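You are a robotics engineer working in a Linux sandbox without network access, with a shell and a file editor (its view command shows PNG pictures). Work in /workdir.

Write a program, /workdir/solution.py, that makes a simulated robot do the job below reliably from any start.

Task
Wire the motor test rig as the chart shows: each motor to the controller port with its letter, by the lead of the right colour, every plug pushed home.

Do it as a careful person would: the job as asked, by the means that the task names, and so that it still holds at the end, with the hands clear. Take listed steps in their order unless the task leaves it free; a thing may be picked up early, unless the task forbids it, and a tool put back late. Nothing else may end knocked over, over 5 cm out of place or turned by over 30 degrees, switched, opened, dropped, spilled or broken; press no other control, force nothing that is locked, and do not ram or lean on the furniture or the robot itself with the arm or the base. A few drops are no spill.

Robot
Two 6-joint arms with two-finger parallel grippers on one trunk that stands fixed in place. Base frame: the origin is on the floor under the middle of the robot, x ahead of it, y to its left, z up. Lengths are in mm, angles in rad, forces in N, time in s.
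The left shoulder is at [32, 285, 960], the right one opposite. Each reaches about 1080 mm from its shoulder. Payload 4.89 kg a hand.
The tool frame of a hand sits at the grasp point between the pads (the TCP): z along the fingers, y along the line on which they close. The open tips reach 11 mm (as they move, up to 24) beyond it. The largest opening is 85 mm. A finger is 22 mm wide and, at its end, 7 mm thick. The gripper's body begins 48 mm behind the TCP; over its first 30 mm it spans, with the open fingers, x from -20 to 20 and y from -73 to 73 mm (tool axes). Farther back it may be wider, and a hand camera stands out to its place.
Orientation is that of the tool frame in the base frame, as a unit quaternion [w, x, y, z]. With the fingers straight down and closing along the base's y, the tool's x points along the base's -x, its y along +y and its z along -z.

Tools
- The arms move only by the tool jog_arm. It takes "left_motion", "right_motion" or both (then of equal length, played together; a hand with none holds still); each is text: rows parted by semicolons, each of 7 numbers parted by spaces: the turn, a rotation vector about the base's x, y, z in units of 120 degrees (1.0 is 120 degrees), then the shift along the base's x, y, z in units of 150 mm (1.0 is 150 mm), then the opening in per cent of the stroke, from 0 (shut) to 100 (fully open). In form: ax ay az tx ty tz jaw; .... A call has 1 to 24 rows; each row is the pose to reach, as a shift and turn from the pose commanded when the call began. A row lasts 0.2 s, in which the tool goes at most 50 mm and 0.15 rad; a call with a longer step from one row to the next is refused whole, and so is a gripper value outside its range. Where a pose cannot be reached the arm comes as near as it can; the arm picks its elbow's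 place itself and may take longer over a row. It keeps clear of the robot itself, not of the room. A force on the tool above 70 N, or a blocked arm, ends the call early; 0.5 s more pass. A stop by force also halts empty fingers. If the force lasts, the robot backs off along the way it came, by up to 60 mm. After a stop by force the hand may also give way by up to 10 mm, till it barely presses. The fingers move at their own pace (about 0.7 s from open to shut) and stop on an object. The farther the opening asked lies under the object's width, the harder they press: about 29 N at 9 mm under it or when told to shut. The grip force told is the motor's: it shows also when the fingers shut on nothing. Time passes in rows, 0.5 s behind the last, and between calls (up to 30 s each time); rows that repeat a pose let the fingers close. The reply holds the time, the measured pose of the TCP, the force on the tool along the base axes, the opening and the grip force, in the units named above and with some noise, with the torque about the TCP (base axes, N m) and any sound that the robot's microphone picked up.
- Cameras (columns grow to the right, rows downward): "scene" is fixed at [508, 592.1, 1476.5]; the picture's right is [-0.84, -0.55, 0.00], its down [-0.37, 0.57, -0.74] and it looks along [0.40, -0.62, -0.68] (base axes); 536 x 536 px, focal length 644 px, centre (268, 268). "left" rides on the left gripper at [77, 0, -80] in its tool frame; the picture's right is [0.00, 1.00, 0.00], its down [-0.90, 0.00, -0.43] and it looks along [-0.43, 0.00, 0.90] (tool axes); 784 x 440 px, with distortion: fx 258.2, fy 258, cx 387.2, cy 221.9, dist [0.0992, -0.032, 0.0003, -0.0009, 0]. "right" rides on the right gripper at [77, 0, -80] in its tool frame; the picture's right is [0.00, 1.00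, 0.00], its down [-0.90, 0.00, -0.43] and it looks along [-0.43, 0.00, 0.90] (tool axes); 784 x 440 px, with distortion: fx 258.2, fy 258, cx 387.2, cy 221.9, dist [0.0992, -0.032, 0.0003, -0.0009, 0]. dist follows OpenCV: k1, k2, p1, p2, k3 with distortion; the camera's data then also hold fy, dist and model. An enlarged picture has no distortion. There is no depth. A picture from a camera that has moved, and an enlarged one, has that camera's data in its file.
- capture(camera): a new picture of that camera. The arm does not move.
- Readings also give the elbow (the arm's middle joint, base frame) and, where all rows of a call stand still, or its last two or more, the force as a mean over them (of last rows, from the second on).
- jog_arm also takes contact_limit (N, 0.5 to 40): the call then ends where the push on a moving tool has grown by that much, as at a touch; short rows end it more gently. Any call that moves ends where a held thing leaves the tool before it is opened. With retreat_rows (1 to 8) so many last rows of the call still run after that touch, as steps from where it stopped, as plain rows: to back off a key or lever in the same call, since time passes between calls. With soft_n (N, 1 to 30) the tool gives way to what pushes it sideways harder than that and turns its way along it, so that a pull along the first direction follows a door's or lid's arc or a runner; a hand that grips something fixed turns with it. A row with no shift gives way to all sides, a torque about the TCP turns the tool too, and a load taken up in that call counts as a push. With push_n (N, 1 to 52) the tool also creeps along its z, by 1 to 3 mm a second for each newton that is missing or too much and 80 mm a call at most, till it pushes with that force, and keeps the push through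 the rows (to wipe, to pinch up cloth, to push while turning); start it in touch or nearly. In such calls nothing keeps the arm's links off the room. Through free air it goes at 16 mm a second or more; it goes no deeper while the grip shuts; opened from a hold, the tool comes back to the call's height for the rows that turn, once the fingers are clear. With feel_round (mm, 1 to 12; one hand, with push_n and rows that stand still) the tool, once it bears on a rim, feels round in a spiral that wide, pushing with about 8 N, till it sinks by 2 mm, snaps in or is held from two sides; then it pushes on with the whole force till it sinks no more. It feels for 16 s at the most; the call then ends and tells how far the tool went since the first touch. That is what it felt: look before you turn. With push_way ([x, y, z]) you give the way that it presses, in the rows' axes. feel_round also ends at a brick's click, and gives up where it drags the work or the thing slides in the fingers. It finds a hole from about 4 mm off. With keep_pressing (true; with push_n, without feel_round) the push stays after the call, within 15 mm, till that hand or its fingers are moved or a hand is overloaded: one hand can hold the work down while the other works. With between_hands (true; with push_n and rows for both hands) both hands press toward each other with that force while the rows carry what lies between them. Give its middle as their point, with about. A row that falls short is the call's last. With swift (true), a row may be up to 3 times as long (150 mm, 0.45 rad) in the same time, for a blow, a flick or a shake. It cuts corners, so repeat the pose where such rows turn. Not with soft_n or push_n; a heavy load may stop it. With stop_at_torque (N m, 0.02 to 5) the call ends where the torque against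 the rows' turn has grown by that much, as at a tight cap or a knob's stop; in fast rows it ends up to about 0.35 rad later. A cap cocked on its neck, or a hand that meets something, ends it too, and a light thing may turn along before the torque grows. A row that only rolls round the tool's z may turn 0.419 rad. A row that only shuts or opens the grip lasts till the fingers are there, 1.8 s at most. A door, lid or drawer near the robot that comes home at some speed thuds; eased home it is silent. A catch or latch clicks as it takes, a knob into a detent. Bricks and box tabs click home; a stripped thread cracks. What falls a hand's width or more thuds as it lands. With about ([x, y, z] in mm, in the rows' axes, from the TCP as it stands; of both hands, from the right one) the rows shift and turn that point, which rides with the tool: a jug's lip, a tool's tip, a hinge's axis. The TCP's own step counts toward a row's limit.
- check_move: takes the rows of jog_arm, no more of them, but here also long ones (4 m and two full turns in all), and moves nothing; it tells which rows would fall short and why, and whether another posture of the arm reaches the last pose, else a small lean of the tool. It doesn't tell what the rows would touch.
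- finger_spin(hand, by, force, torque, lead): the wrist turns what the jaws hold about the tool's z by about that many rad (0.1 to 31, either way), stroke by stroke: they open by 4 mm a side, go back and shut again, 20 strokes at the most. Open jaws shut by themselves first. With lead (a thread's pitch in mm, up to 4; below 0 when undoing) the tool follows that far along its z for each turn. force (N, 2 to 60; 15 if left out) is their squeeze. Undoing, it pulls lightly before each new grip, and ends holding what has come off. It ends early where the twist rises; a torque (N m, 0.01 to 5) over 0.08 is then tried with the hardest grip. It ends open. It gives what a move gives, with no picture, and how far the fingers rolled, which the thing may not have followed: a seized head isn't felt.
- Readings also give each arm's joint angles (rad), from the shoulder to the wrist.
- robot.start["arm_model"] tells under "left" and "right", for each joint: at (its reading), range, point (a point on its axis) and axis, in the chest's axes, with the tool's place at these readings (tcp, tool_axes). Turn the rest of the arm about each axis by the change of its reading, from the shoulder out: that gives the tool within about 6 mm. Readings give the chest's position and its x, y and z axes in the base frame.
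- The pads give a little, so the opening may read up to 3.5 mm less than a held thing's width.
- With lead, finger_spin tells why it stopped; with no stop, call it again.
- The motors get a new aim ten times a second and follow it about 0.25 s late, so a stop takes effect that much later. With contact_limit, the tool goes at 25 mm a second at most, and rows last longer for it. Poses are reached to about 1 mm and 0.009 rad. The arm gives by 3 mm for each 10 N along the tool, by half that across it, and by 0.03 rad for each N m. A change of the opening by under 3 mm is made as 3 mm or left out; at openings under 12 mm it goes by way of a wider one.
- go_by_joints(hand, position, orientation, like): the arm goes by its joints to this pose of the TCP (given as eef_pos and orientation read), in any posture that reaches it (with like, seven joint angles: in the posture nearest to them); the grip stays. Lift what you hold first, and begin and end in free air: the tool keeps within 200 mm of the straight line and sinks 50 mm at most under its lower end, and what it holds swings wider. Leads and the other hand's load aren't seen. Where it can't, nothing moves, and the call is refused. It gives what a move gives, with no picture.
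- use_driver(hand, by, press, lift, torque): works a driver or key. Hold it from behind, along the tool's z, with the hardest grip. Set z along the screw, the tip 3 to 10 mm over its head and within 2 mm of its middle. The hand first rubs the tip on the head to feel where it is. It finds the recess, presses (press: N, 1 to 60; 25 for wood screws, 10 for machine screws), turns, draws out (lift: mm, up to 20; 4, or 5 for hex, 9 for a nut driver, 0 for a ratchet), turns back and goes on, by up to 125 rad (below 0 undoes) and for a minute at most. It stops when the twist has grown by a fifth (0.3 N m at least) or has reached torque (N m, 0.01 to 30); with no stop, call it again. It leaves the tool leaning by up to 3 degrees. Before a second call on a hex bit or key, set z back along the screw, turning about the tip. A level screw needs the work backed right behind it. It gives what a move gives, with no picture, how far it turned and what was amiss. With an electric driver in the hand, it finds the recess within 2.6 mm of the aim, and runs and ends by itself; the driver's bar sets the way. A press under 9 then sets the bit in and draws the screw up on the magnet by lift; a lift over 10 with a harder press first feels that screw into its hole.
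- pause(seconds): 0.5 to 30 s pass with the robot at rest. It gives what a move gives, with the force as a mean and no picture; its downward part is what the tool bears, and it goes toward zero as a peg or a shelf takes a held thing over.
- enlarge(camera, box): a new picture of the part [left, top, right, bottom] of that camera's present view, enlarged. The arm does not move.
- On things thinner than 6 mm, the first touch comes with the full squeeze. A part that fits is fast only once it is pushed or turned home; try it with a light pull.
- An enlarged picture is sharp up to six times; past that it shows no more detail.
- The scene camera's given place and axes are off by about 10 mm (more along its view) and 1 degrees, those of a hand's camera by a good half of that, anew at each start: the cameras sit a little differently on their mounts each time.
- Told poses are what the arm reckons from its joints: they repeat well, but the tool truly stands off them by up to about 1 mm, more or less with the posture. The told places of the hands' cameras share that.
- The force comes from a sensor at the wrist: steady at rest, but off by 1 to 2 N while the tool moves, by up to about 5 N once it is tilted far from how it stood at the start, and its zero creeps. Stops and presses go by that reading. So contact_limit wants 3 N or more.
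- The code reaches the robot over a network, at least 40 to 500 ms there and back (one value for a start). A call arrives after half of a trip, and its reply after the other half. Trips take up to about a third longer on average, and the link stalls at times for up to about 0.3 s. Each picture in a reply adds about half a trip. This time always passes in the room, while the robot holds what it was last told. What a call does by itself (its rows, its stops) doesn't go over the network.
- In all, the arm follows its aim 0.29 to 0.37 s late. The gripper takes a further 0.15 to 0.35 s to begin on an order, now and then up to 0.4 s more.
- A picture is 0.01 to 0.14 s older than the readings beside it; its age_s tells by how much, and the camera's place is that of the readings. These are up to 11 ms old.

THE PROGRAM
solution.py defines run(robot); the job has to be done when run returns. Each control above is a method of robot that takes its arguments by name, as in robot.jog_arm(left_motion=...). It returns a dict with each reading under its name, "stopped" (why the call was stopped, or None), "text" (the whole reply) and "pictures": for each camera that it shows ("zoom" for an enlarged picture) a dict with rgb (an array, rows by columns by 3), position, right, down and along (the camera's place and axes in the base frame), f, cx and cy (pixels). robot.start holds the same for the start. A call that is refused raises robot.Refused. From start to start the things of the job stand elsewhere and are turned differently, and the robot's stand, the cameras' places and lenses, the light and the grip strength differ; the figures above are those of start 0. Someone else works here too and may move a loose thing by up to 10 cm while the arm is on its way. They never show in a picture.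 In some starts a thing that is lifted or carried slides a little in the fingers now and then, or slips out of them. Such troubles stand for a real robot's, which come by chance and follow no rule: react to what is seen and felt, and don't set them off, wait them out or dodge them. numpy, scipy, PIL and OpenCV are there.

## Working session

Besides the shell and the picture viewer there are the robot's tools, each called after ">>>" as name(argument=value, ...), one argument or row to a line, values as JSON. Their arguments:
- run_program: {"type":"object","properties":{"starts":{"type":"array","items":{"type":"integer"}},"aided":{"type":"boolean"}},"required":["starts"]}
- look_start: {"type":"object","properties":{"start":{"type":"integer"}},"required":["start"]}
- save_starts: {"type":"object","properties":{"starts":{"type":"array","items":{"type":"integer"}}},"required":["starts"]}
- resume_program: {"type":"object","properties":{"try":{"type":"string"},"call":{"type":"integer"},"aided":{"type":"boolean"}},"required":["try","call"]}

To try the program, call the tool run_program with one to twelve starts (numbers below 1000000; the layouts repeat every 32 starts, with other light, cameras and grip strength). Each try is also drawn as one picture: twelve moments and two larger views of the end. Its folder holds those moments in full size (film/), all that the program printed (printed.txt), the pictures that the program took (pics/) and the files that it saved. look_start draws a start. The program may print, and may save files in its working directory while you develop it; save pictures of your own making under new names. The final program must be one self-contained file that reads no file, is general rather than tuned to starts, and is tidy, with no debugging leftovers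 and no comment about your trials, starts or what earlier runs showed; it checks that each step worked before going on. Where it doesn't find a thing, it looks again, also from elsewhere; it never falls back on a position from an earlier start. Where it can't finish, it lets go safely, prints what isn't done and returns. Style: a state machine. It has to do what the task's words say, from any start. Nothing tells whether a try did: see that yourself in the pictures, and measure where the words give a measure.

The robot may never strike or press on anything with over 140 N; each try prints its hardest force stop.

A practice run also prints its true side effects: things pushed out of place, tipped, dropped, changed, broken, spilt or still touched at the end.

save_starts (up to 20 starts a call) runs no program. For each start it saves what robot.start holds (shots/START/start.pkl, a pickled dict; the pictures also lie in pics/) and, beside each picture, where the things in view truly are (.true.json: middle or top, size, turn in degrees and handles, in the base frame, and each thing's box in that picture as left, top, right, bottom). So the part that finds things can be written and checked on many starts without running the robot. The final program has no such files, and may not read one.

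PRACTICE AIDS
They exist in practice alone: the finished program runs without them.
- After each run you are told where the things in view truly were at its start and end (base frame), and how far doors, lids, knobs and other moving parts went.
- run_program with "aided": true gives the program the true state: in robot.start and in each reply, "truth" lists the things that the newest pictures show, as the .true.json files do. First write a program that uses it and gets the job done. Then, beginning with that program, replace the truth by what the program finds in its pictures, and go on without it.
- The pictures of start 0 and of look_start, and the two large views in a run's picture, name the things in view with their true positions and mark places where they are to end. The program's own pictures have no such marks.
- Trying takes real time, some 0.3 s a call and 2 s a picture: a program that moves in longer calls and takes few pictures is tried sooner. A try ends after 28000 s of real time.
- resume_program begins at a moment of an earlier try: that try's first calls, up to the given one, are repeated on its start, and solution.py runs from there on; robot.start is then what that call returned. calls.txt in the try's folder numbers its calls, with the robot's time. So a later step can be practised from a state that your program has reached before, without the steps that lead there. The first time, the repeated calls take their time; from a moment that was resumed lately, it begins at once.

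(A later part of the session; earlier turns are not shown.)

```bash
cd /workdir && cat src/h_job.py
```

```text
# ---------------------------------------------------------------- the job

CORD_OPENING = 15.0


def first_of(options, allowed):
    """The cheapest of some (cost, choice) pairs that is allowed."""
    for _, choice in sorted(options, key=lambda option: option[0]):
        if allowed(choice):
            return choice
    raise Setback("the arms have no pose for this step")


def crosswise(lean):
    """The right tool's axes for holding a cord up so that its long end leaves toward the left."""
    return turn(heading(-70 * DEG) * lean) @ leaning(-105 * DEG, 5 * DEG)


def curling(point, toward, tilt):
    """A plug whose cord leaves it tilted from the vertical toward an azimuth, and curls on that way."""
    return Pose(point, axes(-math.cos(tilt) * Z - math.sin(tilt) * heading(toward), heading(toward)))


class Job:
    """The state machine. Each state is a method that returns the next one."""

    def __init__(self, robot):
        self.hands = Hands(robot)
        self.room = None
        self.wiring = {}    # colour: (index of its port, index of its motor) in SOCKETS
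        self.seen_at = {}   # colour: where that lead last lay
        self.todo = []
        self.filled = []
        self.colour = None
        self.held = {}      # hand: the pose of the plug in its fingers, in the tool's frame

    @property
    def rig(self):
        return self.room.rig

    @property
    def yaw(self):
        return azimuth(self.rig.R[:, 0])

    # ------------------------------------------------------------ survey

    def find_rig(self):
        hands = self.hands
        for x, y, z, lean in ((620, 250, 1030, 20), (540, 250, 1080, 16), (660, 330, 1080, 24), (640, 130, 1080, 20),
                              (560, 470, 1080, 20)):
            hands.move("left", Pose([x, y, z], leaning(0, lean * DEG)), rest=2)
            view = hands.look("left", np.array([x + 170, y, BENCH_HEIGHT + 50]), 640)
            rig = spot_rig(view)
            if rig is not None:
                self.room = Room(hands, rig)
                return self.measure_rig
        raise Setback("could not find the rig")

    def measure_rig(self):
        hands, room = self.hands, self.room
        middle = self.rig.to_world([30, 0, 56])
        views = [("left", room.look_from("left", middle, self.yaw + toward * DEG, lean * DEG, distance, 330, 0))
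                 for toward, lean, distance in ((0, 20, 240), (55, 5, 220), (-55, 5, 220), (-90, 20, 230), (0, 35, 300))]
        room.travel("left", room.home("left").shifted(100 * Y))
        views += [("right", room.look_from("right", middle, toward * DEG, lean * DEG, distance, 340, 5 * DEG))
                  for toward, lean, distance in ((55, 22, 330), (20, 25, 380))]
        room.travel("right", room.home("right"))
        room.rig, hands.mount = calibrate(views, self.rig)
        for hand in HANDS:
            hands.white[hand] = hands.white[hand] / WHITE * socket_white([v for h, v in views if h == hand], self.rig)
        self.letters = read_rig([view for _, view in views], self.rig)
        return self.study_chart

    def study_chart(self):
        for toward, lean, distance, aside in ((0, 62, 470, -70), (-10, 50, 560, -70), (10, 62, 560, 60), (-20, 62, 560, -200)):
            view = self.room.look_from("left", self.rig.p + [260, aside, 180], toward * DEG, lean * DEG, distance, 760, 12 * DEG)
            try:
                colours, self.room.chart = read_chart(view)
            except Setback:
                continue
            ports, motors = self.letters
            self.wiring = {c: (ports.index(letter), 5 + motors.index(letter)) for letter, c in colours.items()}
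            self.todo = sorted(self.wiring, key=lambda c: -self.wiring[c][1])
            self.room.travel("left", self.room.home("left"))
            return self.choose_lead
        raise Setback("could not read the chart")

    # ------------------------------------------------------------ off the bench

    def bench_map(self, centre, distance):
        centre = np.r_[centre[:2], self.rig.p[2]]
        toward = 0.6 * azimuth(centre - SHOULDER)
        view = self.room.look_from("right", centre, toward, 4 * DEG, distance, 1.8 * distance, 14 * DEG)
        return BenchMap(view, centre, self.rig)

    def find_lead(self, colour):
        """A bench map that shows the lead well, and the lead in it."""
        places = [(self.seen_at[colour], 330)] if colour in self.seen_at else []
        places += [(self.rig.p + [x, y, 0], 440) for x, y in ((60, -290), (60, -480), (150, -400), (-30, -330),
                                                             (60, -700), (-40, -60), (150, -100))]
        for centre, distance in places:
            for _ in range(3):
                bench = self.bench_map(centre, distance)
                leads = {c: bench.lead(c) for c in self.todo}
                self.seen_at.update({c: lead.spots.mean(0) for c, lead in leads.items() if lead})
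                lead = leads[colour]
                if lead is None:
                    break
                if lead.score > 130 or norm((self.seen_at[colour] - centre)[:2]) < 35:
                    return bench, leads
                centre, distance = self.seen_at[colour], 330
        raise Setback(f"could not find the {colour} lead")

    def choose_lead(self):
        """Take the next lead in the order of the motors, unless another one lies across it."""
        self.hands.opening["right"] = STROKE
        colour, passed = self.todo[0], []
        while True:
            self.bench, leads = self.find_lead(colour)
            passed.append(colour)
            above = [c for c in self.todo if c in leads[colour].under and c not in passed]
            if not above:
                self.colour, self.lead = colour, leads[colour]
                return self.pick_cord
            colour = above[0]

    def cord_grip(self, spot, course, lean):
        """The tool pose with the fingers' lowest corners on the bench beside a cord."""
        R = leaning(course, lean)
        return Pose(np.r_[spot[:2], self.rig.p[2]] - R @ [11 * np.sign(lean), 0, TIP]
                    - 3 * np.sign(lean) * heading(course), R)

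    def plan_pick(self, bench, lead, near=None):
        options = []
        for spot, course, straight, length in list(zip(*lead[:4]))[::3]:
            if spot[0] > bench.edge + 18 and length > 18 and (near is None or norm(spot - near) < 14):
                cost = (900 * bench.crowding(spot, course) + 120 * (1 - straight) + max(0, length - 70)
                        + max(0, length - 110) + 2 * max(0, 40 - length) + 12 * abs(wrap(course - 0.3)))
                options += [(cost + 2.2 * abs(lean), spot, course, lean) for lean in (0, 10, 20, 30, 38, -10, -20, -30)]
        for cost, spot, course, lean in sorted(options, key=lambda o: o[0]):
            pose = self.cord_grip(spot, course, lean * DEG)
            if min(ease("right", pose), ease("right", pose.shifted(45 * Z))) > 0.05:
                if self.room.clearance("right", pose.shifted(4 * Z), CORD_OPENING) > 2.5:
                    return spot, pose
        raise Setback(f"there is no place to take the {self.colour} lead")

    def pick_cord(self):
        hands, room = self.hands, self.room
        spot, pose = self.plan_pick(self.bench, self.lead)
        hands.opening["right"] = CORD_OPENING
        room.travel("right", pose.shifted(45 * Z), rest=2)
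        view = hands.look("right", spot, 160)
        across = pose.R[:, 1]
        strip = lead_map(view.sample(sheet(spot, across, cross(Z, across), 80, 80, 1.0)), self.colour, 1.0)
        profile = strip[35:46, 32:49].mean(0)
        if profile.max() < 0.35:
            raise Setback(f"the {self.colour} lead is no longer where it was")
        weights = profile ** 2 * (np.abs(np.arange(17) - profile.argmax()) < 4)
        pose = pose.shifted(across * (weights @ np.arange(-8, 9) / weights.sum()))
        hands.move("right", pose.shifted(11 * Z), speed=90.0)
        if not hands.feel("right", pose.shifted(-8 * Z)):
            raise Setback("the fingers did not meet the bench")
        height = hands.aim["right"].p[2] - pose.p[2]
        print("touch", height, weights @ np.arange(-8, 9) / weights.sum(), "lean", math.acos(-pose.R[2, 2]) / DEG, hands.force("right"))
        hands.move("right", hands.aim["right"].shifted(0.7 * Z))
        gap = hands.jaws("right", 0.0)
        print("gap", gap, hands.force("right"))
        hands.move("right", hands.aim["right"].shifted(45 * Z), speed=90.0)
        if not 1.2 < hands.gap("right") < 5.5:
            raise Setback(f"the fingers missed the {self.colour} cord")
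        return self.lift_lead

    def lift_lead(self):
        """Hold the cord up crosswise, so that the hanging plug shows a broad face to the robot."""
        room, rig = self.room, self.rig
        options = [(lean + 0.2 * abs(y + 80), Pose([rig.p[0] + 15, y, rig.p[2] + 350], crosswise(lean * DEG)))
                   for lean in (12, 20, 28) for y in (-80, -110)]
        room.travel("right", first_of(options, lambda pose: ease("right", pose) > 0.15), speed=120.0)
        return self.take_first

    # ------------------------------------------------------------ from hand to hand

    def sight_plug(self, hand, expected, viewpoints, distance, reach, fingers=()):
        """Find a plug that the other hand holds up, from two viewpoints (azimuth, lean) or more."""
        middle = expected.to_world(PLUG_MIDDLE)
        top = max(self.hands.aim[HANDS[hand == "left"]].p[2] - middle[2], 120)
        cord = np.array([[*(middle + Z * height), 25 + 0.2 * height] for height in np.arange(0, top, 30)])
        sightings = []
        for n, (toward, lean) in enumerate(np.radians(viewpoints)):
            wide = n > 2
            view = self.room.look_from(hand, middle, toward, lean, distance + 60 * wide,
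                                       460 if wide else 110 + 3.5 * reach, 8 * DEG, cord)
            sightings.append(Sighting(view, self.colour, middle, fingers))
            for other in sightings[-2::-1][:2]:
                fit, merit = find_plug([other, sightings[-1]], expected, reach if n < 2 else 100)
                print("plug fit", merit, fit and (fit.agreement, fit.slips.ravel()))
                if merit > 1.1:
                    return fit, [other, sightings[-1]]
        raise Setback(f"could not find the {self.colour} plug")

    def grasp_plug(self, hand, fit, sightings, grips, width, play=20):
        """Close a hand on a plug by the first of these grips that is free."""
        hands, room, plug = self.hands, self.room, fit.plug
        hands.opening[hand] = width + play
        other = room.other_arm(hand)
        grip = first_of(enumerate(grips), lambda grip: all(
            ease(hand, pose) > 0.05 and room.clearance(hand, pose, other=other) > -8 * bool(sightings[0].fingers)
            for pose in (plug @ grip, (plug @ grip).backed(50))))
        cord = np.array([[*plug.to_world([0, 0, -d]), 8] for d in (0, 15, 35, 55)])
        room.travel(hand, (plug @ grip).backed(50), cord, rest=2)
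        close = Sighting(hands.look(hand, plug.to_world(PLUG_MIDDLE), 60), self.colour, plug.p, sightings[0].fingers)
        before = plug
        plug, slips, agreement = polish(sightings + [close], fit, (2.0, 1.2, 0.7, 0.5))
        print("close fit", agreement, plug.p - before.p, turn_between(before.R, plug.R) / DEG, slips.ravel(), desc(plug), close.fill(plug, slips[2]))
        if close.fill(plug, slips[2]) < 0.2:
            raise Setback("the plug is not where it was seen")
        hands.settle(hand, plug @ grip)
        held = squared(hands.measured(hand).inverse() @ plug, Y)
        self.held[hand] = held.shifted(-held.to_world(PLUG_MIDDLE)[1] * Y)
        print("force", hands.force(hand), hands.measured(hand).p - (plug @ grip).p)
        gap = hands.jaws(hand, 0.0)
        print("gap", gap)
        self.check_held(hand)
        if not width - 3.5 < gap < width + 1.2:
            raise Setback(f"the fingers did not close squarely on the {self.colour} plug")

    def check_held(self, hand):
        """Look at the plug between the fingers and bring its place in the hand up to date."""
        hands = self.hands
        plug = hands.measured(hand) @ self.held[hand]
        view = hands.look(hand, plug.p, 60)
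        view.clear[:] = 1
        sighting = Sighting(view, self.colour, plug.p)
        plug, _, agreement = fit_plug([sighting], plug, (2.5, 1.5, 1.0, 0.7), True, (0.05, 0.05, 0.05, 20, 20, 20))
        held = hands.measured(hand).inverse() @ plug
        print("held", agreement, (held.p - self.held[hand].p) @ held.R, turn_between(self.held[hand].R, held.R) @ held.R / DEG)

    def take_first(self):
        """The left hand takes the hanging plug by its narrow faces."""
        self.hands.opening["left"] = 60.0
        top = self.hands.aim["right"]
        ahead = azimuth(-top.R[:, 0])
        expected = curling(top.p - 40 * heading(ahead) - 195 * Z, ahead, -12 * DEG)
        fit, sightings = self.sight_plug("left", expected, [(-70, 32), (-10, 30), (-45, 25), (-100, 30), (15, 25)], 270, 36)
        print("A", desc(fit.plug.shifted(-top.p)))
        self.grasp_plug("left", fit, sightings, [plug_grip(slant * DEG, Y) for slant in (36, 42)], PLUG_WIDE)
        return self.let_hang

    def let_hang(self):
        """The right hand lets go, and the left one holds the lead out with the other plug hanging."""
        hands, room, rig = self.hands, self.room, self.rig
        aside = min(rig.p[1] - 280, 10)
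        options = [(abs(tilt - 50) + 0.3 * abs(x - 50) + 0.1 * abs(y - aside),
                    curling([rig.p[0] + x, y, rig.p[2] + 430], 150 * DEG, tilt * DEG) @ self.held["left"].inverse())
                   for tilt in (50, 58, 66) for x in (50, 35, 20) for y in (aside, aside + 30)]
        hang = first_of(options, lambda pose: ease("left", pose) > 0.2)
        if hands.opening["right"] == 0:
            options = [(abs(lean - 30) + far, Pose(hang.p + [-45, -far, -130], crosswise(lean * DEG)))
                       for lean in (30, 40, 50) for far in (120, 140, 160, 180)]
            room.together(hang, first_of(options, lambda pose: room.pair_clearance(hang, pose) > 10), speed=120.0)
            hands.jaws("right", 45.0)
            hands.move("right", hands.aim["right"].shifted([-30, -70, 30]))
        else:
            room.travel("left", hang, speed=120.0)
        return self.pinch_second

    def pinch_second(self):
        """The right hand takes the hanging plug by its nose, and leaves the body free for the left one."""
        hands = self.hands
        top = hands.aim["left"] @ self.held["left"]
        toward = azimuth(top.R[:, 0])
        expected = curling(top.p + 60 * heading(toward) - 240 * Z, toward + math.pi, -14 * DEG)
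        hands.opening["right"] = 60.0
        fit, sightings = self.sight_plug("right", expected, [(85, 45), (30, 45), (55, 35), (5, 35), (100, 40)], 300, 45)
        print("B", desc(fit.plug.shifted(-top.p)), toward / DEG)
        self.grasp_plug("right", fit, sightings, [nose_grip(slant * DEG, side) for slant in (12, 17, 22) for side in (Y, -Y)], PLUG_WIDE)
        return self.plug_motor

    # ------------------------------------------------------------ into the sockets

    def seat(self, socket, height=0.0):
        """The left tool's pose with its plug so high over a socket: by ports from the front, by motors from the left."""
        poses = [self.rig @ Pose(SOCKETS[socket] + height * Z, axes(-Z, side * X)) @ self.held["left"].inverse() for side in (-1, 1)]
        return max(poses, key=lambda pose: pose.R[:, 2] @ self.rig.R @ (X if socket < 5 else -Y))

    def offer_pose(self, left_poses):
        """Where the right hand holds the second plug, ahead of the rig, while the left hand is at the motor."""
        port, motor = self.wiring[self.colour]
        held, room = self.held["right"], self.room
        options = []
        for ahead, aside, toward, lean in itertools.product((-70, -90), (-110, -140, -80), (80, 90, 70), (68, 76, 84)):
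            R = leaning(toward * DEG, lean * DEG)
            plug = Pose(self.rig.to_world([ahead, SOCKETS[motor, 1] + aside, 105]), R @ held.R)
            options.append((abs(ahead + 70) + abs(aside + 110) + abs(toward - 80) + lean, plug @ held.inverse()))

        def allowed(pose):
            plug = pose @ held
            take = plug @ plug_grip(48 * DEG, -X * np.sign(plug.R[0, 0]))
            return (all(room.pair_clearance(left, pose.shifted(rise * Z)) > 8 for left, rise in left_poses)
                    and all(ease("left", p) > 0.08 and room.clearance("left", p, 30) > 10 for p in (take, take.backed(50))))

        return first_of(options, allowed)

    def check_rig(self, socket):
        """Look at the rig from where the left hand is. Returns whether the socket's slot is in plain view."""
        view = self.hands.look("left", self.rig.to_world(SOCKETS[socket]), 300)
        rig, seen = track_rig(view, self.rig, [k for k in range(10) if k not in self.filled])
        print("rig", rig.p - self.rig.p, (azimuth(rig.R[:, 0]) - self.yaw) / DEG, np.array(seen))
        self.room.rig = rig
        return socket in seen

    def push_home(self, socket):
        hands = self.hands
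        self.check_held("left")
        hands.settle("left", self.seat(socket, BLADE + 3))
        print("before", hands.force("left"))
        for force, spiral in ((42, 5), (52, 2)):
            hands.play({"left": [hands.aim["left"]] * 3}, push_n=force, push_way=[0, 0, -1], feel_round=spiral)
            off = self.rig.to_local((hands.measured("left") @ self.held["left"]).p) - SOCKETS[socket]
            print("pushed", off, hands.force("left"), said(self))
            if "snap" in hands.reply["text"]:
                self.filled.append(socket)
                return
        raise Setback("the plug did not snap home")

    def let_go(self, socket, width, way):
        hands = self.hands
        hands.jaws("left", width + 11)
        touched = hands.feel("left", hands.aim["left"].shifted(45 * way), 4.0)
        print("backed", touched, hands.force("left"))
        hands.look("left", self.rig.to_world(SOCKETS[socket] + 5 * Z), 70)

    def plug_motor(self):
        hands, room = self.hands, self.room
        motor = self.wiring[self.colour][1]
        high = first_of(enumerate(self.seat(motor, 130).shifted(-back * X) for back in (0, 20, 40, 60)),
                        lambda pose: ease("left", pose) > 0.1)
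        right = self.offer_pose([(high, 50), (self.seat(motor, 25), 0)])
        room.together(high, right.shifted(50 * Z), speed=120.0, rest=2)
        print(self.check_rig(motor))
        right = self.offer_pose([(self.seat(motor, 25), 0)])
        room.together(self.seat(motor, 25), right, speed=80.0, rest=1)
        self.push_home(motor)
        way = unit(Z - hands.aim["left"].R[:, 2])
        self.let_go(motor, PLUG_WIDE, way)
        hands.move("left", hands.aim["left"].shifted(120 * way), speed=80.0)
        return self.take_second

    def take_second(self):
        """The left hand takes the plug that the right one offers by its broad faces."""
        hands, room = self.hands, self.room
        hands.opening["left"] = 45.0
        hands.move("left", hands.aim["left"].shifted(-200 * X))
        expected = hands.measured("right") @ self.held["right"]
        fit, sightings = self.sight_plug("left", expected, [(-70, 36), (-10, 36), (-45, 25), (-90, 30), (10, 20)], 250, 12,
                                         finger_boxes(hands.measured("right"), PLUG_WIDE))
        print("B2", desc(fit.plug), fit.plug.p - expected.p, turn_between(expected.R, fit.plug.R) / DEG)
        side = -X * np.sign(fit.plug.R[0, 0])
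        self.grasp_plug("left", fit, sightings, [plug_grip(48 * DEG, side, 4.5)], PLUG_THIN, 11)
        hands.jaws("right", 28.0)
        hands.move("right", hands.aim["right"].backed(70), speed=100.0)
        room.travel("right", room.home("right"))
        return self.plug_port

    def plug_port(self):
        hands, room = self.hands, self.room
        port = self.wiring[self.colour][0]
        high = self.seat(port, 60)
        hands.move("left", high.turned(self.rig.R[:, 1] * 20 * DEG, high.p).shifted(self.rig.R @ [-60, -18, 0]), speed=100.0, rest=2)
        print(self.check_rig(port))
        hands.move("left", self.seat(port, 18).shifted(-25 * self.rig.R[:, 0]), speed=80.0)
        hands.move("left", self.seat(port, 15), speed=60.0, rest=1)
        self.push_home(port)
        self.let_go(port, PLUG_THIN, -hands.aim["left"].R[:, 2])
        hands.move("left", hands.aim["left"].backed(100), speed=80.0)
        print("out", hands.force("left"))
        room.look_from("left", self.rig.to_world([30, 0, 110]), self.yaw, 40 * DEG, 400, 520)
        room.travel("left", room.home("left"))
        self.todo.remove(self.colour)
        return self.choose_lead if self.todo else None


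def run(robot):
    job = Job(robot)
    state = job.find_rig
    while state is not None:
        state = state()
```

```bash
cd /workdir && cat src/b_rig.py src/d_leads.py src/e_room.py
```

```text
# ---------------------------------------------------------------- the rig

BENCH_HEIGHT = 750.0  # first guess; the rig's sockets give the measured one
PORT_PITCH, MOTOR_PITCH, ROW_GAP = 36.0, 57.0, 60.0
PORT_HEIGHT, MOTOR_HEIGHT = 44.0, 68.0
# Socket mouths, ports first, from left to right. Rig frame: on the bench under the middle port, x to the motors.
SOCKETS = np.array([(0, PORT_PITCH * k, PORT_HEIGHT) for k in (2, 1, 0, -1, -2)]
                   + [(ROW_GAP, MOTOR_PITCH * k, MOTOR_HEIGHT) for k in (2, 1, 0, -1, -2)])
RIG_CORNERS = np.array([(x, y, z) for x, z in ((-41, 0), (-41, 12), (35, 70), (112, 70), (112, 0)) for y in (-147, 147)])
# Middles and half sizes of the board, the controller, its ports and the motors.
RIG_BOXES = [((35, 0, 5), (76, 146, 5)), ((-10, 0, 17), (25, 100, 17)), ((0, 0, 22), (10, 82, 22)),
             ((72, 0, 31), (26, 138, 31)), ((60, 0, 34), (10, 124, 34))]


def find_slots(view):
    """Pixel middles of the dark, convex holes in bright patches."""
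    grey = blur(view.rgb.min(2), 0.7)
    reach = int(view.f / 25) | 1
    bright = (grey > 0.58 * cv2.dilate(grey, np.ones((reach, reach), np.uint8))) & (grey > 40)
    contours, tree = cv2.findContours(bright.astype(np.uint8), cv2.RETR_CCOMP, cv2.CHAIN_APPROX_NONE)
    middles = []
    for contour, links in zip(contours, tree[0] if contours else ()):
        m = cv2.moments(contour)
        size = m["m00"] / view.f ** 2
        if links[3] >= 0 and 1e-4 < size < 8e-3 and m["m00"] > 0.88 * cv2.contourArea(cv2.convexHull(contour)):
            middles.append((m["m10"] / m["m00"], m["m01"] / m["m00"]))
    return np.array(middles).reshape(-1, 2)


def match_slots(view, slots, rig, tolerance):
    """The sockets that have a slot within tolerance (mm) of where they should show, and those slots."""
    if not len(slots):
        return np.zeros(0, int), slots
    sockets = rig.to_world(SOCKETS)
    apart = np.linalg.norm(view.project(sockets)[:, None] - slots, axis=2) / view.scale(sockets.mean(0))
    seen = np.flatnonzero(apart.min(1) < tolerance)
    return seen, slots[apart.argmin(1)[seen]]


def pair_slots(view, rig):
    """Like match_slots, for a camera or a rig that may be off by some 30 mm."""
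    slots = find_slots(view)
    expected = view.project(rig.to_world(SOCKETS))
    scale = view.scale(rig.to_world(SOCKETS.mean(0)))
    shifts = sorted((s - e for s in slots for e in expected if norm(s - e) < 34 * scale), key=norm) or [np.zeros(2)]
    shift = max(shifts, key=lambda d: len(match_slots(view, slots - d, rig, 7)[0]))
    seen, pixels = match_slots(view, slots - shift, rig, 7)
    if len(seen) < 5 or seen.min() > 4 or seen.max() < 5:
        return seen[:0], pixels[:0]
    warp = cv2.estimateAffine2D(pixels + shift, expected[seen], ransacReprojThreshold=2.5 * scale)[0]
    if warp is None:
        return seen[:0], pixels[:0]
    seen, pixels = match_slots(view, slots @ warp[:, :2].T + warp[:, 2], rig, 3)
    return seen, np.linalg.solve(warp[:, :2], (pixels - warp[:, 2]).T).T


def rig_frame(x):
    return Pose(x[:3], turn(Z * x[3]))


def spot_rig(view):
    """The rig's frame from one picture, or None."""
    slots = find_slots(view)
    best, most = None, 6
    for bench in BENCH_HEIGHT + np.array([0, -25, 25, -50, 50]):
        points = view.on_level(slots, bench + PORT_HEIGHT)
            for steps in (2, 3, 4):
                if abs(norm(a - b) / steps - PORT_PITCH) > 2.5:
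                    continue
                for first in range(5 - steps):
                    middle = a + (b - a) * (2 - first) / steps
                    x = np.r_[middle[:2], bench, azimuth(a - b) - math.pi / 2]
                    count = len(match_slots(view, slots, rig_frame(x), 7)[0])
                    if count > most:
                        best, most = x, count
    if best is None:
        return None
    seen, pixels = match_slots(view, slots, rig_frame(best), 7)
    return rig_frame(least_squares(lambda x: (view.project(rig_frame(x).to_world(SOCKETS[seen])) - pixels).ravel(),
                                   best, loss="soft_l1").x)


def calibrate(views, rig):
    """Fit the rig's frame and how the cameras sit on their mounts to pictures (hand, view) of the slots."""
    matches = [(hand, view, *pair_slots(view, rig)) for hand, view in views]
    matches = [m for m in matches if len(m[2]) >= 5]
    if sum(m[0] == "left" for m in matches) < 3 or sum(m[0] == "right" for m in matches) < 1:
        raise Setback("too few pictures show the rig's sockets")

    def mounts(x):
        return {h: Pose(m[:3], turn(m[3:] / 300)) for h, m in zip(HANDS, x[4:].reshape(2, 6))}

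    def misfit(x):
        sockets, mount, out = rig_frame(x).to_world(SOCKETS), mounts(x), []
        for hand, view, seen, pixels in matches:
            view.pose = view.told @ mount[hand]
            out.append((view.project(sockets[seen]) - pixels).ravel() * (1.0 if hand == "left" else 0.3))
        return np.concatenate(out + [0.15 * x[4:]])

    fit = least_squares(misfit, np.r_[rig.p, azimuth(rig.R[:, 0]), np.zeros(12)], loss="soft_l1", x_scale="jac")
    if np.median(np.abs(misfit(fit.x))) > 1.2:
        raise Setback("the pictures of the rig do not agree")
    return rig_frame(fit.x), mounts(fit.x)


def socket_white(views, rig):
    """The colour in which these pictures show the white sockets."""
    rims = rig.to_world(SOCKETS[:, None] + [[0, 6, 0], [0, -6, 0]]).reshape(-1, 3)
    return np.median(np.vstack([view.sample(rims[view.shows(rims)]) for view in views]), axis=0)


def track_rig(view, rig, empty):
    """The rig's frame, brought up to date by the slots of its empty sockets, and the sockets that were seen."""
    slots, empty = find_slots(view), np.array(empty)
    if not len(slots):
        return rig, []
    sockets, yaw = rig.to_world(SOCKETS[empty]), azimuth(rig.R[:, 0])
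    found = np.array([view.on_level(slots, z) for z in sockets[:, 2]])

    def pairs(x):
        apart = np.linalg.norm(found - rig_frame(x).to_world(SOCKETS[empty])[:, None], axis=2)
        seen = np.flatnonzero(apart.min(1) < 4.5)
        return seen, found[seen, apart.argmin(1)[seen]]

    def merit(x):
        moved = norm(x[:3] - rig.p) + 100 * abs(x[3] - yaw)
        return len(pairs(x)[0]) - moved / 150 - 1.1 * (moved > 12)

    guesses = [np.r_[rig.p, yaw]]
    for k, spin in itertools.product(range(len(empty)), np.arange(-30, 31, 2) * DEG):
        origins = found[k] - turn(Z * (yaw + spin)) @ SOCKETS[empty[k]]
        guesses += [np.r_[origin, yaw + spin] for origin in origins if norm(origin - rig.p) < 140]
    best = max(guesses, key=merit)
    seen, points = pairs(best)
    if not len(seen):
        return rig, []
    flat = least_squares(lambda v: np.r_[(rig_frame([*v[:2], rig.p[2], v[2]]).to_world(SOCKETS[empty[seen]]) - points).ravel(),
                                         20 * (v[2] - best[3])], best[[0, 1, 3]], loss="soft_l1", x_scale=[1, 1, 0.01]).x
    return rig_frame([*flat[:2], rig.p[2], flat[2]]), list(empty[seen])


# ---------------------------------------------------------------- leads on the bench

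def hue_gap(rgb, colour):
    """Angle between each pixel's colour and a given one."""
    length = np.linalg.norm(rgb, axis=-1) + 1e-3
    return np.arccos(np.clip(rgb @ unit(colour).astype(np.float32) / length, -1, 1))


def ground(level, scale):
    """The median of a 0..1 image over some 50 mm round each pixel."""
    shrink = min(1.0, 0.5 / scale)
    small = cv2.resize(np.clip(level, 0, 1) * 255, None, fx=shrink, fy=shrink, interpolation=cv2.INTER_AREA)
    small = cv2.medianBlur(small.astype(np.uint8), max(3, int(50 * scale * shrink) | 1))
    return cv2.resize(small.astype(np.float32) / 255, level.shape[::-1])


def lead_map(rgb, colour, scale):
    """How much each pixel looks like a slim thing of this colour (0..1), at scale pixels per mm."""
    rgb = blur(rgb, max(0.6, 0.4 * scale))
    gap = hue_gap(rgb, COLOURS[colour])
    if colour == "white":
        level = rgb.min(2) / (1.3 * WHITE) / (1 + (gap / (7 * DEG)) ** 2)
        return np.clip(np.log((level + 0.02) / np.maximum(ground(level, scale) + 0.02, 0.18)) / 0.7, 0, 1)
    level = np.clip(rgb.max(2) / (0.1 * WHITE) - 0.6, 0, 1) / (1 + (gap / (11 * DEG)) ** 4)
    return np.clip(level - ground(level, scale), 0, 1)


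def spread(seeds, mask, limit=170):
    """Distance in pixels from the seeds, measured inside the mask."""
    distance = np.where(seeds, 0, limit).astype(np.float32)
    reached = seeds.astype(np.uint8)
    for step in range(1, limit):
        grown = cv2.dilate(reached, disc(1) if step % 3 else None) & mask
        distance[(grown > 0) & (reached == 0)] = step
        reached |= grown
    return distance


# Points along a cord; there, its azimuth toward the nearer plug, its straightness and its length to that plug;
# the leads that lie across it; how much it looks like a whole lead.
Lead = collections.namedtuple("Lead", "spots courses straight from_plug under score")


class BenchMap:
    """The bench from straight above, one pixel a mm, made from one picture."""

    def __init__(self, view, centre, rig):
        self.points = sheet(np.r_[centre[:2], rig.p[2] + 2], -Y, -X, 720, 520, 1.0)
        rgb, self.seen = view.sample(self.points), view.shows(self.points)
        outline = self.cells(view.on_level(view.project(rig.to_world(RIG_CORNERS)), rig.p[2]))
        off_rig = cv2.fillConvexPoly(np.ones(self.seen.shape, np.uint8), cv2.convexHull(outline.astype(np.int32)), 0)
        self.seen &= off_rig > 0
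        if self.seen.sum() < 2000:
            raise Setback("the picture does not show the bench")
        bench = np.median(rgb[self.seen & (hue_gap(rgb, COLOURS["white"]) < 12 * DEG)], axis=0)
        rgb[~self.seen] = bench
        self.maps = {c: lead_map(rgb, c, 1.0) for c in COLOURS}
        self.masks = {c: (m > 0.5).astype(np.uint8) for c, m in self.maps.items()}
        floor = (blur(rgb, 2.0) @ [1.0, -1.25, 0] > 0) & self.seen
        beyond = floor.sum(1) > np.maximum(0.55 * self.seen.sum(1), 40)
        self.edge = self.points[beyond, 0, 0].max(initial=0.0)
        self.clutter = np.maximum.reduce([cv2.dilate(m, disc(1)) for m in self.masks.values()]).astype(np.float32)

    def cells(self, points):
        """Column and row of points on the bench."""
        return (self.points[0, 0, :2] - np.asarray(points)[..., :2])[..., ::-1]

    def lead(self, colour):
        """The lead of a colour, or None if nothing in view looks like it."""
        own = cv2.morphologyEx(self.masks[colour], cv2.MORPH_CLOSE, disc(1))
        others = np.maximum.reduce([m for c, m in self.masks.items() if c != colour])
        joined = own | cv2.dilate(others, disc(2)) & cv2.morphologyEx(cv2.dilate(own, disc(2)), cv2.MORPH_CLOSE, disc(9))
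        thickness = cv2.distanceTransform(own, cv2.DIST_L2, 5)
        plugs = cv2.morphologyEx(own, cv2.MORPH_OPEN, disc(5))
        level = blur(self.maps[colour], 1.5)
        gy, gx = np.gradient(level)
        xx, yy, xy = blur(gx * gx, 4), blur(gy * gy, 4), blur(gx * gy, 4)
        across = 0.5 * np.arctan2(2 * xy, xx - yy)
        straight = np.hypot(xx - yy, 2 * xy) / (xx + yy + 1e-6)
        cell = np.stack(np.meshgrid(np.arange(own.shape[1]), np.arange(own.shape[0])), -1)
        step = np.stack([np.cos(across), np.sin(across)], -1)
        cord = ((level >= sample(level, cell + step)) & (level >= sample(level, cell - step)) & (straight > 0.5)
                & (thickness > 0.9) & (cv2.dilate(plugs, disc(3)) == 0))
        labels, count = ndimage.label(joined, np.ones((3, 3)))
        length, bulk = (np.bincount(labels[m > 0], minlength=count + 1) for m in (cord, plugs))
        score = np.minimum(length, 280) - 0.3 * np.abs(bulk - 600) - 1000 * (bulk < 120)
        score[0] = -np.inf
        best = score.argmax()
        if score[best] < -30 or length[best] < 70:
            return None
        whole = (labels == best).astype(np.uint8)
        rows, columns = np.nonzero(whole)
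        cut = np.s_[rows.min():rows.max() + 1, columns.min():columns.max() + 1]
        from_plug = np.zeros(own.shape)
        from_plug[cut] = spread(plugs[cut] & whole[cut], whole[cut])
        pieces = ndimage.label(own & whole, np.ones((3, 3)))[0]
        near = sum(cv2.dilate((pieces == n + 1).astype(np.uint8), disc(8)).astype(int)
                   for n in np.flatnonzero(np.bincount(pieces.ravel())[1:] > 25))
        under = {c for c, m in self.masks.items() if c != colour and np.sum(m & whole & (near > 1)) > 10}
        cord &= whole > 0
        spots, distance = self.points[cord], from_plug[cord]
        courses = -across[cord]
        apart = spots[None] - spots[:, None]
        ahead = apart[..., 0] * np.cos(courses)[:, None] + apart[..., 1] * np.sin(courses)[:, None]
        rising = np.sum(ahead * (distance - distance[:, None]) * (np.linalg.norm(apart, axis=2) < 8), axis=1) > 0
        return Lead(spots, wrap(courses + math.pi * rising), straight[cord], distance, under, score[best])

    def crowding(self, spot, course):
        """How much of the fingers' way round a spot on a cord is taken by leads (0..1)."""
        across = heading(course + math.pi / 2)
        cells = self.cells([sheet(spot + side * 11.5 * across, across, heading(course), 12, 28, 2.0) for side in (-1, 1)])
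        return float(np.mean(sample(self.clutter, cells)))


# ---------------------------------------------------------------- keeping clear

class Room:
    """What the arms must keep clear of: the bench, the rig, the chart and each other."""

    def __init__(self, hands, rig):
        self.hands, self.rig, self.chart = hands, rig, None

    def boxes(self):
        rig = self.rig
        out = [(rig @ Pose(middle, np.eye(3)), half) for middle, half in RIG_BOXES]
        out.append((Pose([rig.p[0] + 360, 0, rig.p[2] - 25], np.eye(3)), (500, 1500, 25)))
        if self.chart is None:
            out.append((Pose(rig.p + [350, -80, 170], np.eye(3)), (150, 260, 170)))
        else:
            out.append((self.chart @ Pose([0, -37, 0], np.eye(3)), (212, 152, 5)))
            out.append((Pose(np.r_[self.chart.p[:2] + [60, 0], rig.p[2] + 40], np.eye(3)), (110, 212, 40)))
        return out

    def clearance(self, hand, pose, gap=None, other=None, first=0):
        """Least distance of an arm (from its first ball on) to the room and to the other arm's balls."""
        balls = arm_balls(hand, pose, self.hands.opening[hand] if gap is None else gap)
        if balls is None:
            return -100.0
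        room = min(room_to_box(balls[first:], frame, half) for frame, half in self.boxes())
        return room if other is None else min(room, room_between(balls, other))

    def other_arm(self, hand):
        other = HANDS[hand == "left"]
        return arm_balls(other, self.hands.aim[other], self.hands.opening[other], self.hands.joints(other))

    def way_clearance(self, hand, stops, extra):
        other, least = np.vstack([self.other_arm(hand), extra]), np.inf
        q = self.hands.joints(hand)
        for start, goal in zip(stops, stops[1:]):
            if joints_for(hand, goal) is None:
                return -100.0
            way = route(hand, start, goal, q)
            q = joints_for(hand, goal)
            least = min([least] + [self.clearance(hand, way(s), other=other) for s in np.linspace(0, 1, 11)[1:]])
        return least

    def travel(self, hand, goal, avoid=np.zeros((0, 4)), **options):
        """Move one hand to a goal, by a detour if the straight way comes too near to something."""
        start = self.hands.aim[hand]
        other = np.vstack([self.other_arm(hand), avoid])
        wanted = min(25.0, self.clearance(hand, goal, other=other) - 3,
                     max(self.clearance(hand, start, other=other) - 3, 2.0))
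        middle = start.toward(goal, 0.5)
        outward = Y if hand == "left" else -Y
        detours = [[], [goal.backed(70)], [start.backed(70)], [start.backed(70), goal.backed(70)]]
        detours += [[middle.shifted(v)] for v in (100 * Z, -120 * X, 100 * Z - 120 * X, 150 * outward - 80 * X)]
        detours += [[start.shifted(v), goal.shifted(v)] for v in (100 * Z - 60 * X, -150 * X)]
        detours += [[start.backed(70), self.home(hand), goal.backed(70)], [self.home(hand)]]
        best, most = None, 0.0
        for detour in detours:
            clear = self.way_clearance(hand, [start] + detour + [goal], avoid)
            if clear > most:
                best, most = detour, clear
            if best is not None and most >= wanted:
                break
        if best is None:
            raise Setback(f"the {hand} arm has no free way")
        for stop in best:
            self.hands.move(hand, stop, speed=options.get("speed", 220.0))
        self.hands.move(hand, goal, **options)

    def pair_clearance(self, left, right):
        """Least distance of both arms to the room and to each other at these two poses."""
        if min(ease("left", left), ease("right", right)) < 0.03:
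            return -100.0
        balls = arm_balls("right", right, self.hands.opening["right"])
        return min(self.clearance("left", left, other=balls), self.clearance("right", right))

    def together(self, left, right, **options):
        """Move both hands at once, over a raised middle if the straight ways come too near to something."""
        hands = self.hands
        start = (hands.aim["left"], hands.aim["right"])
        wanted = min(15.0, self.pair_clearance(left, right) - 3, max(self.pair_clearance(*start) - 3, 2.0))
        middle = [a.toward(b, 0.5) for a, b in zip(start, (left, right))]
        best, most = None, 0.0
        for shifts in ([], [(-60 * X, -60 * X)], [(50 * Z - 50 * X,) * 2], [(-40 * X, -40 * X - 50 * Y)], [(-130 * X,) * 2]):
            stops = [start] + [[p.shifted(v) for p, v in zip(middle, pair)] for pair in shifts] + [(left, right)]
            clear = min(self.pair_clearance(a[0].toward(b[0], s), a[1].toward(b[1], s))
                        for a, b in zip(stops, stops[1:]) for s in np.linspace(0, 1, 9)[1:])
            if clear > most:
                best, most = stops[1:], clear
            if best is not None and most >= wanted:
                break
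        if best is None:
            raise Setback("the two arms have no free way")
        for stop in best:
            hands.go(*stop, **options)

    def home(self, hand):
        if hand == "left":
            return Pose([self.rig.p[0] - 200, 400, self.rig.p[2] + 290], leaning(0, 20 * DEG))
        return Pose([self.rig.p[0] - 200, -300, self.rig.p[2] + 290], leaning(0.2, 20 * DEG))

    def look_from(self, hand, target, toward, lean, distance, width, above=12 * DEG, avoid=np.zeros((0, 4))):
        """A picture of a target from the free viewpoint that is most like the one asked for."""
        other = np.vstack([self.other_arm(hand), avoid])
        changes = itertools.product((0, 8, -8, 16, -16, 24, 34), (0, 12, -12, 25, -25, 40, -40), (0, 30, 70, 130))
        for tilt, swing, back in sorted(changes, key=lambda c: abs(c[0]) + abs(c[1]) + 0.3 * c[2]):
            pose = viewpoint(target, toward + swing * DEG, lean + tilt * DEG, distance + back, above)
            if ease(hand, pose) > 0.06 and self.clearance(hand, pose, other=other) > 25:
                self.travel(hand, pose, avoid, rest=2)
                return self.hands.look(hand, target, width)
        raise Setback(f"the {hand} camera has no free viewpoint")
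```

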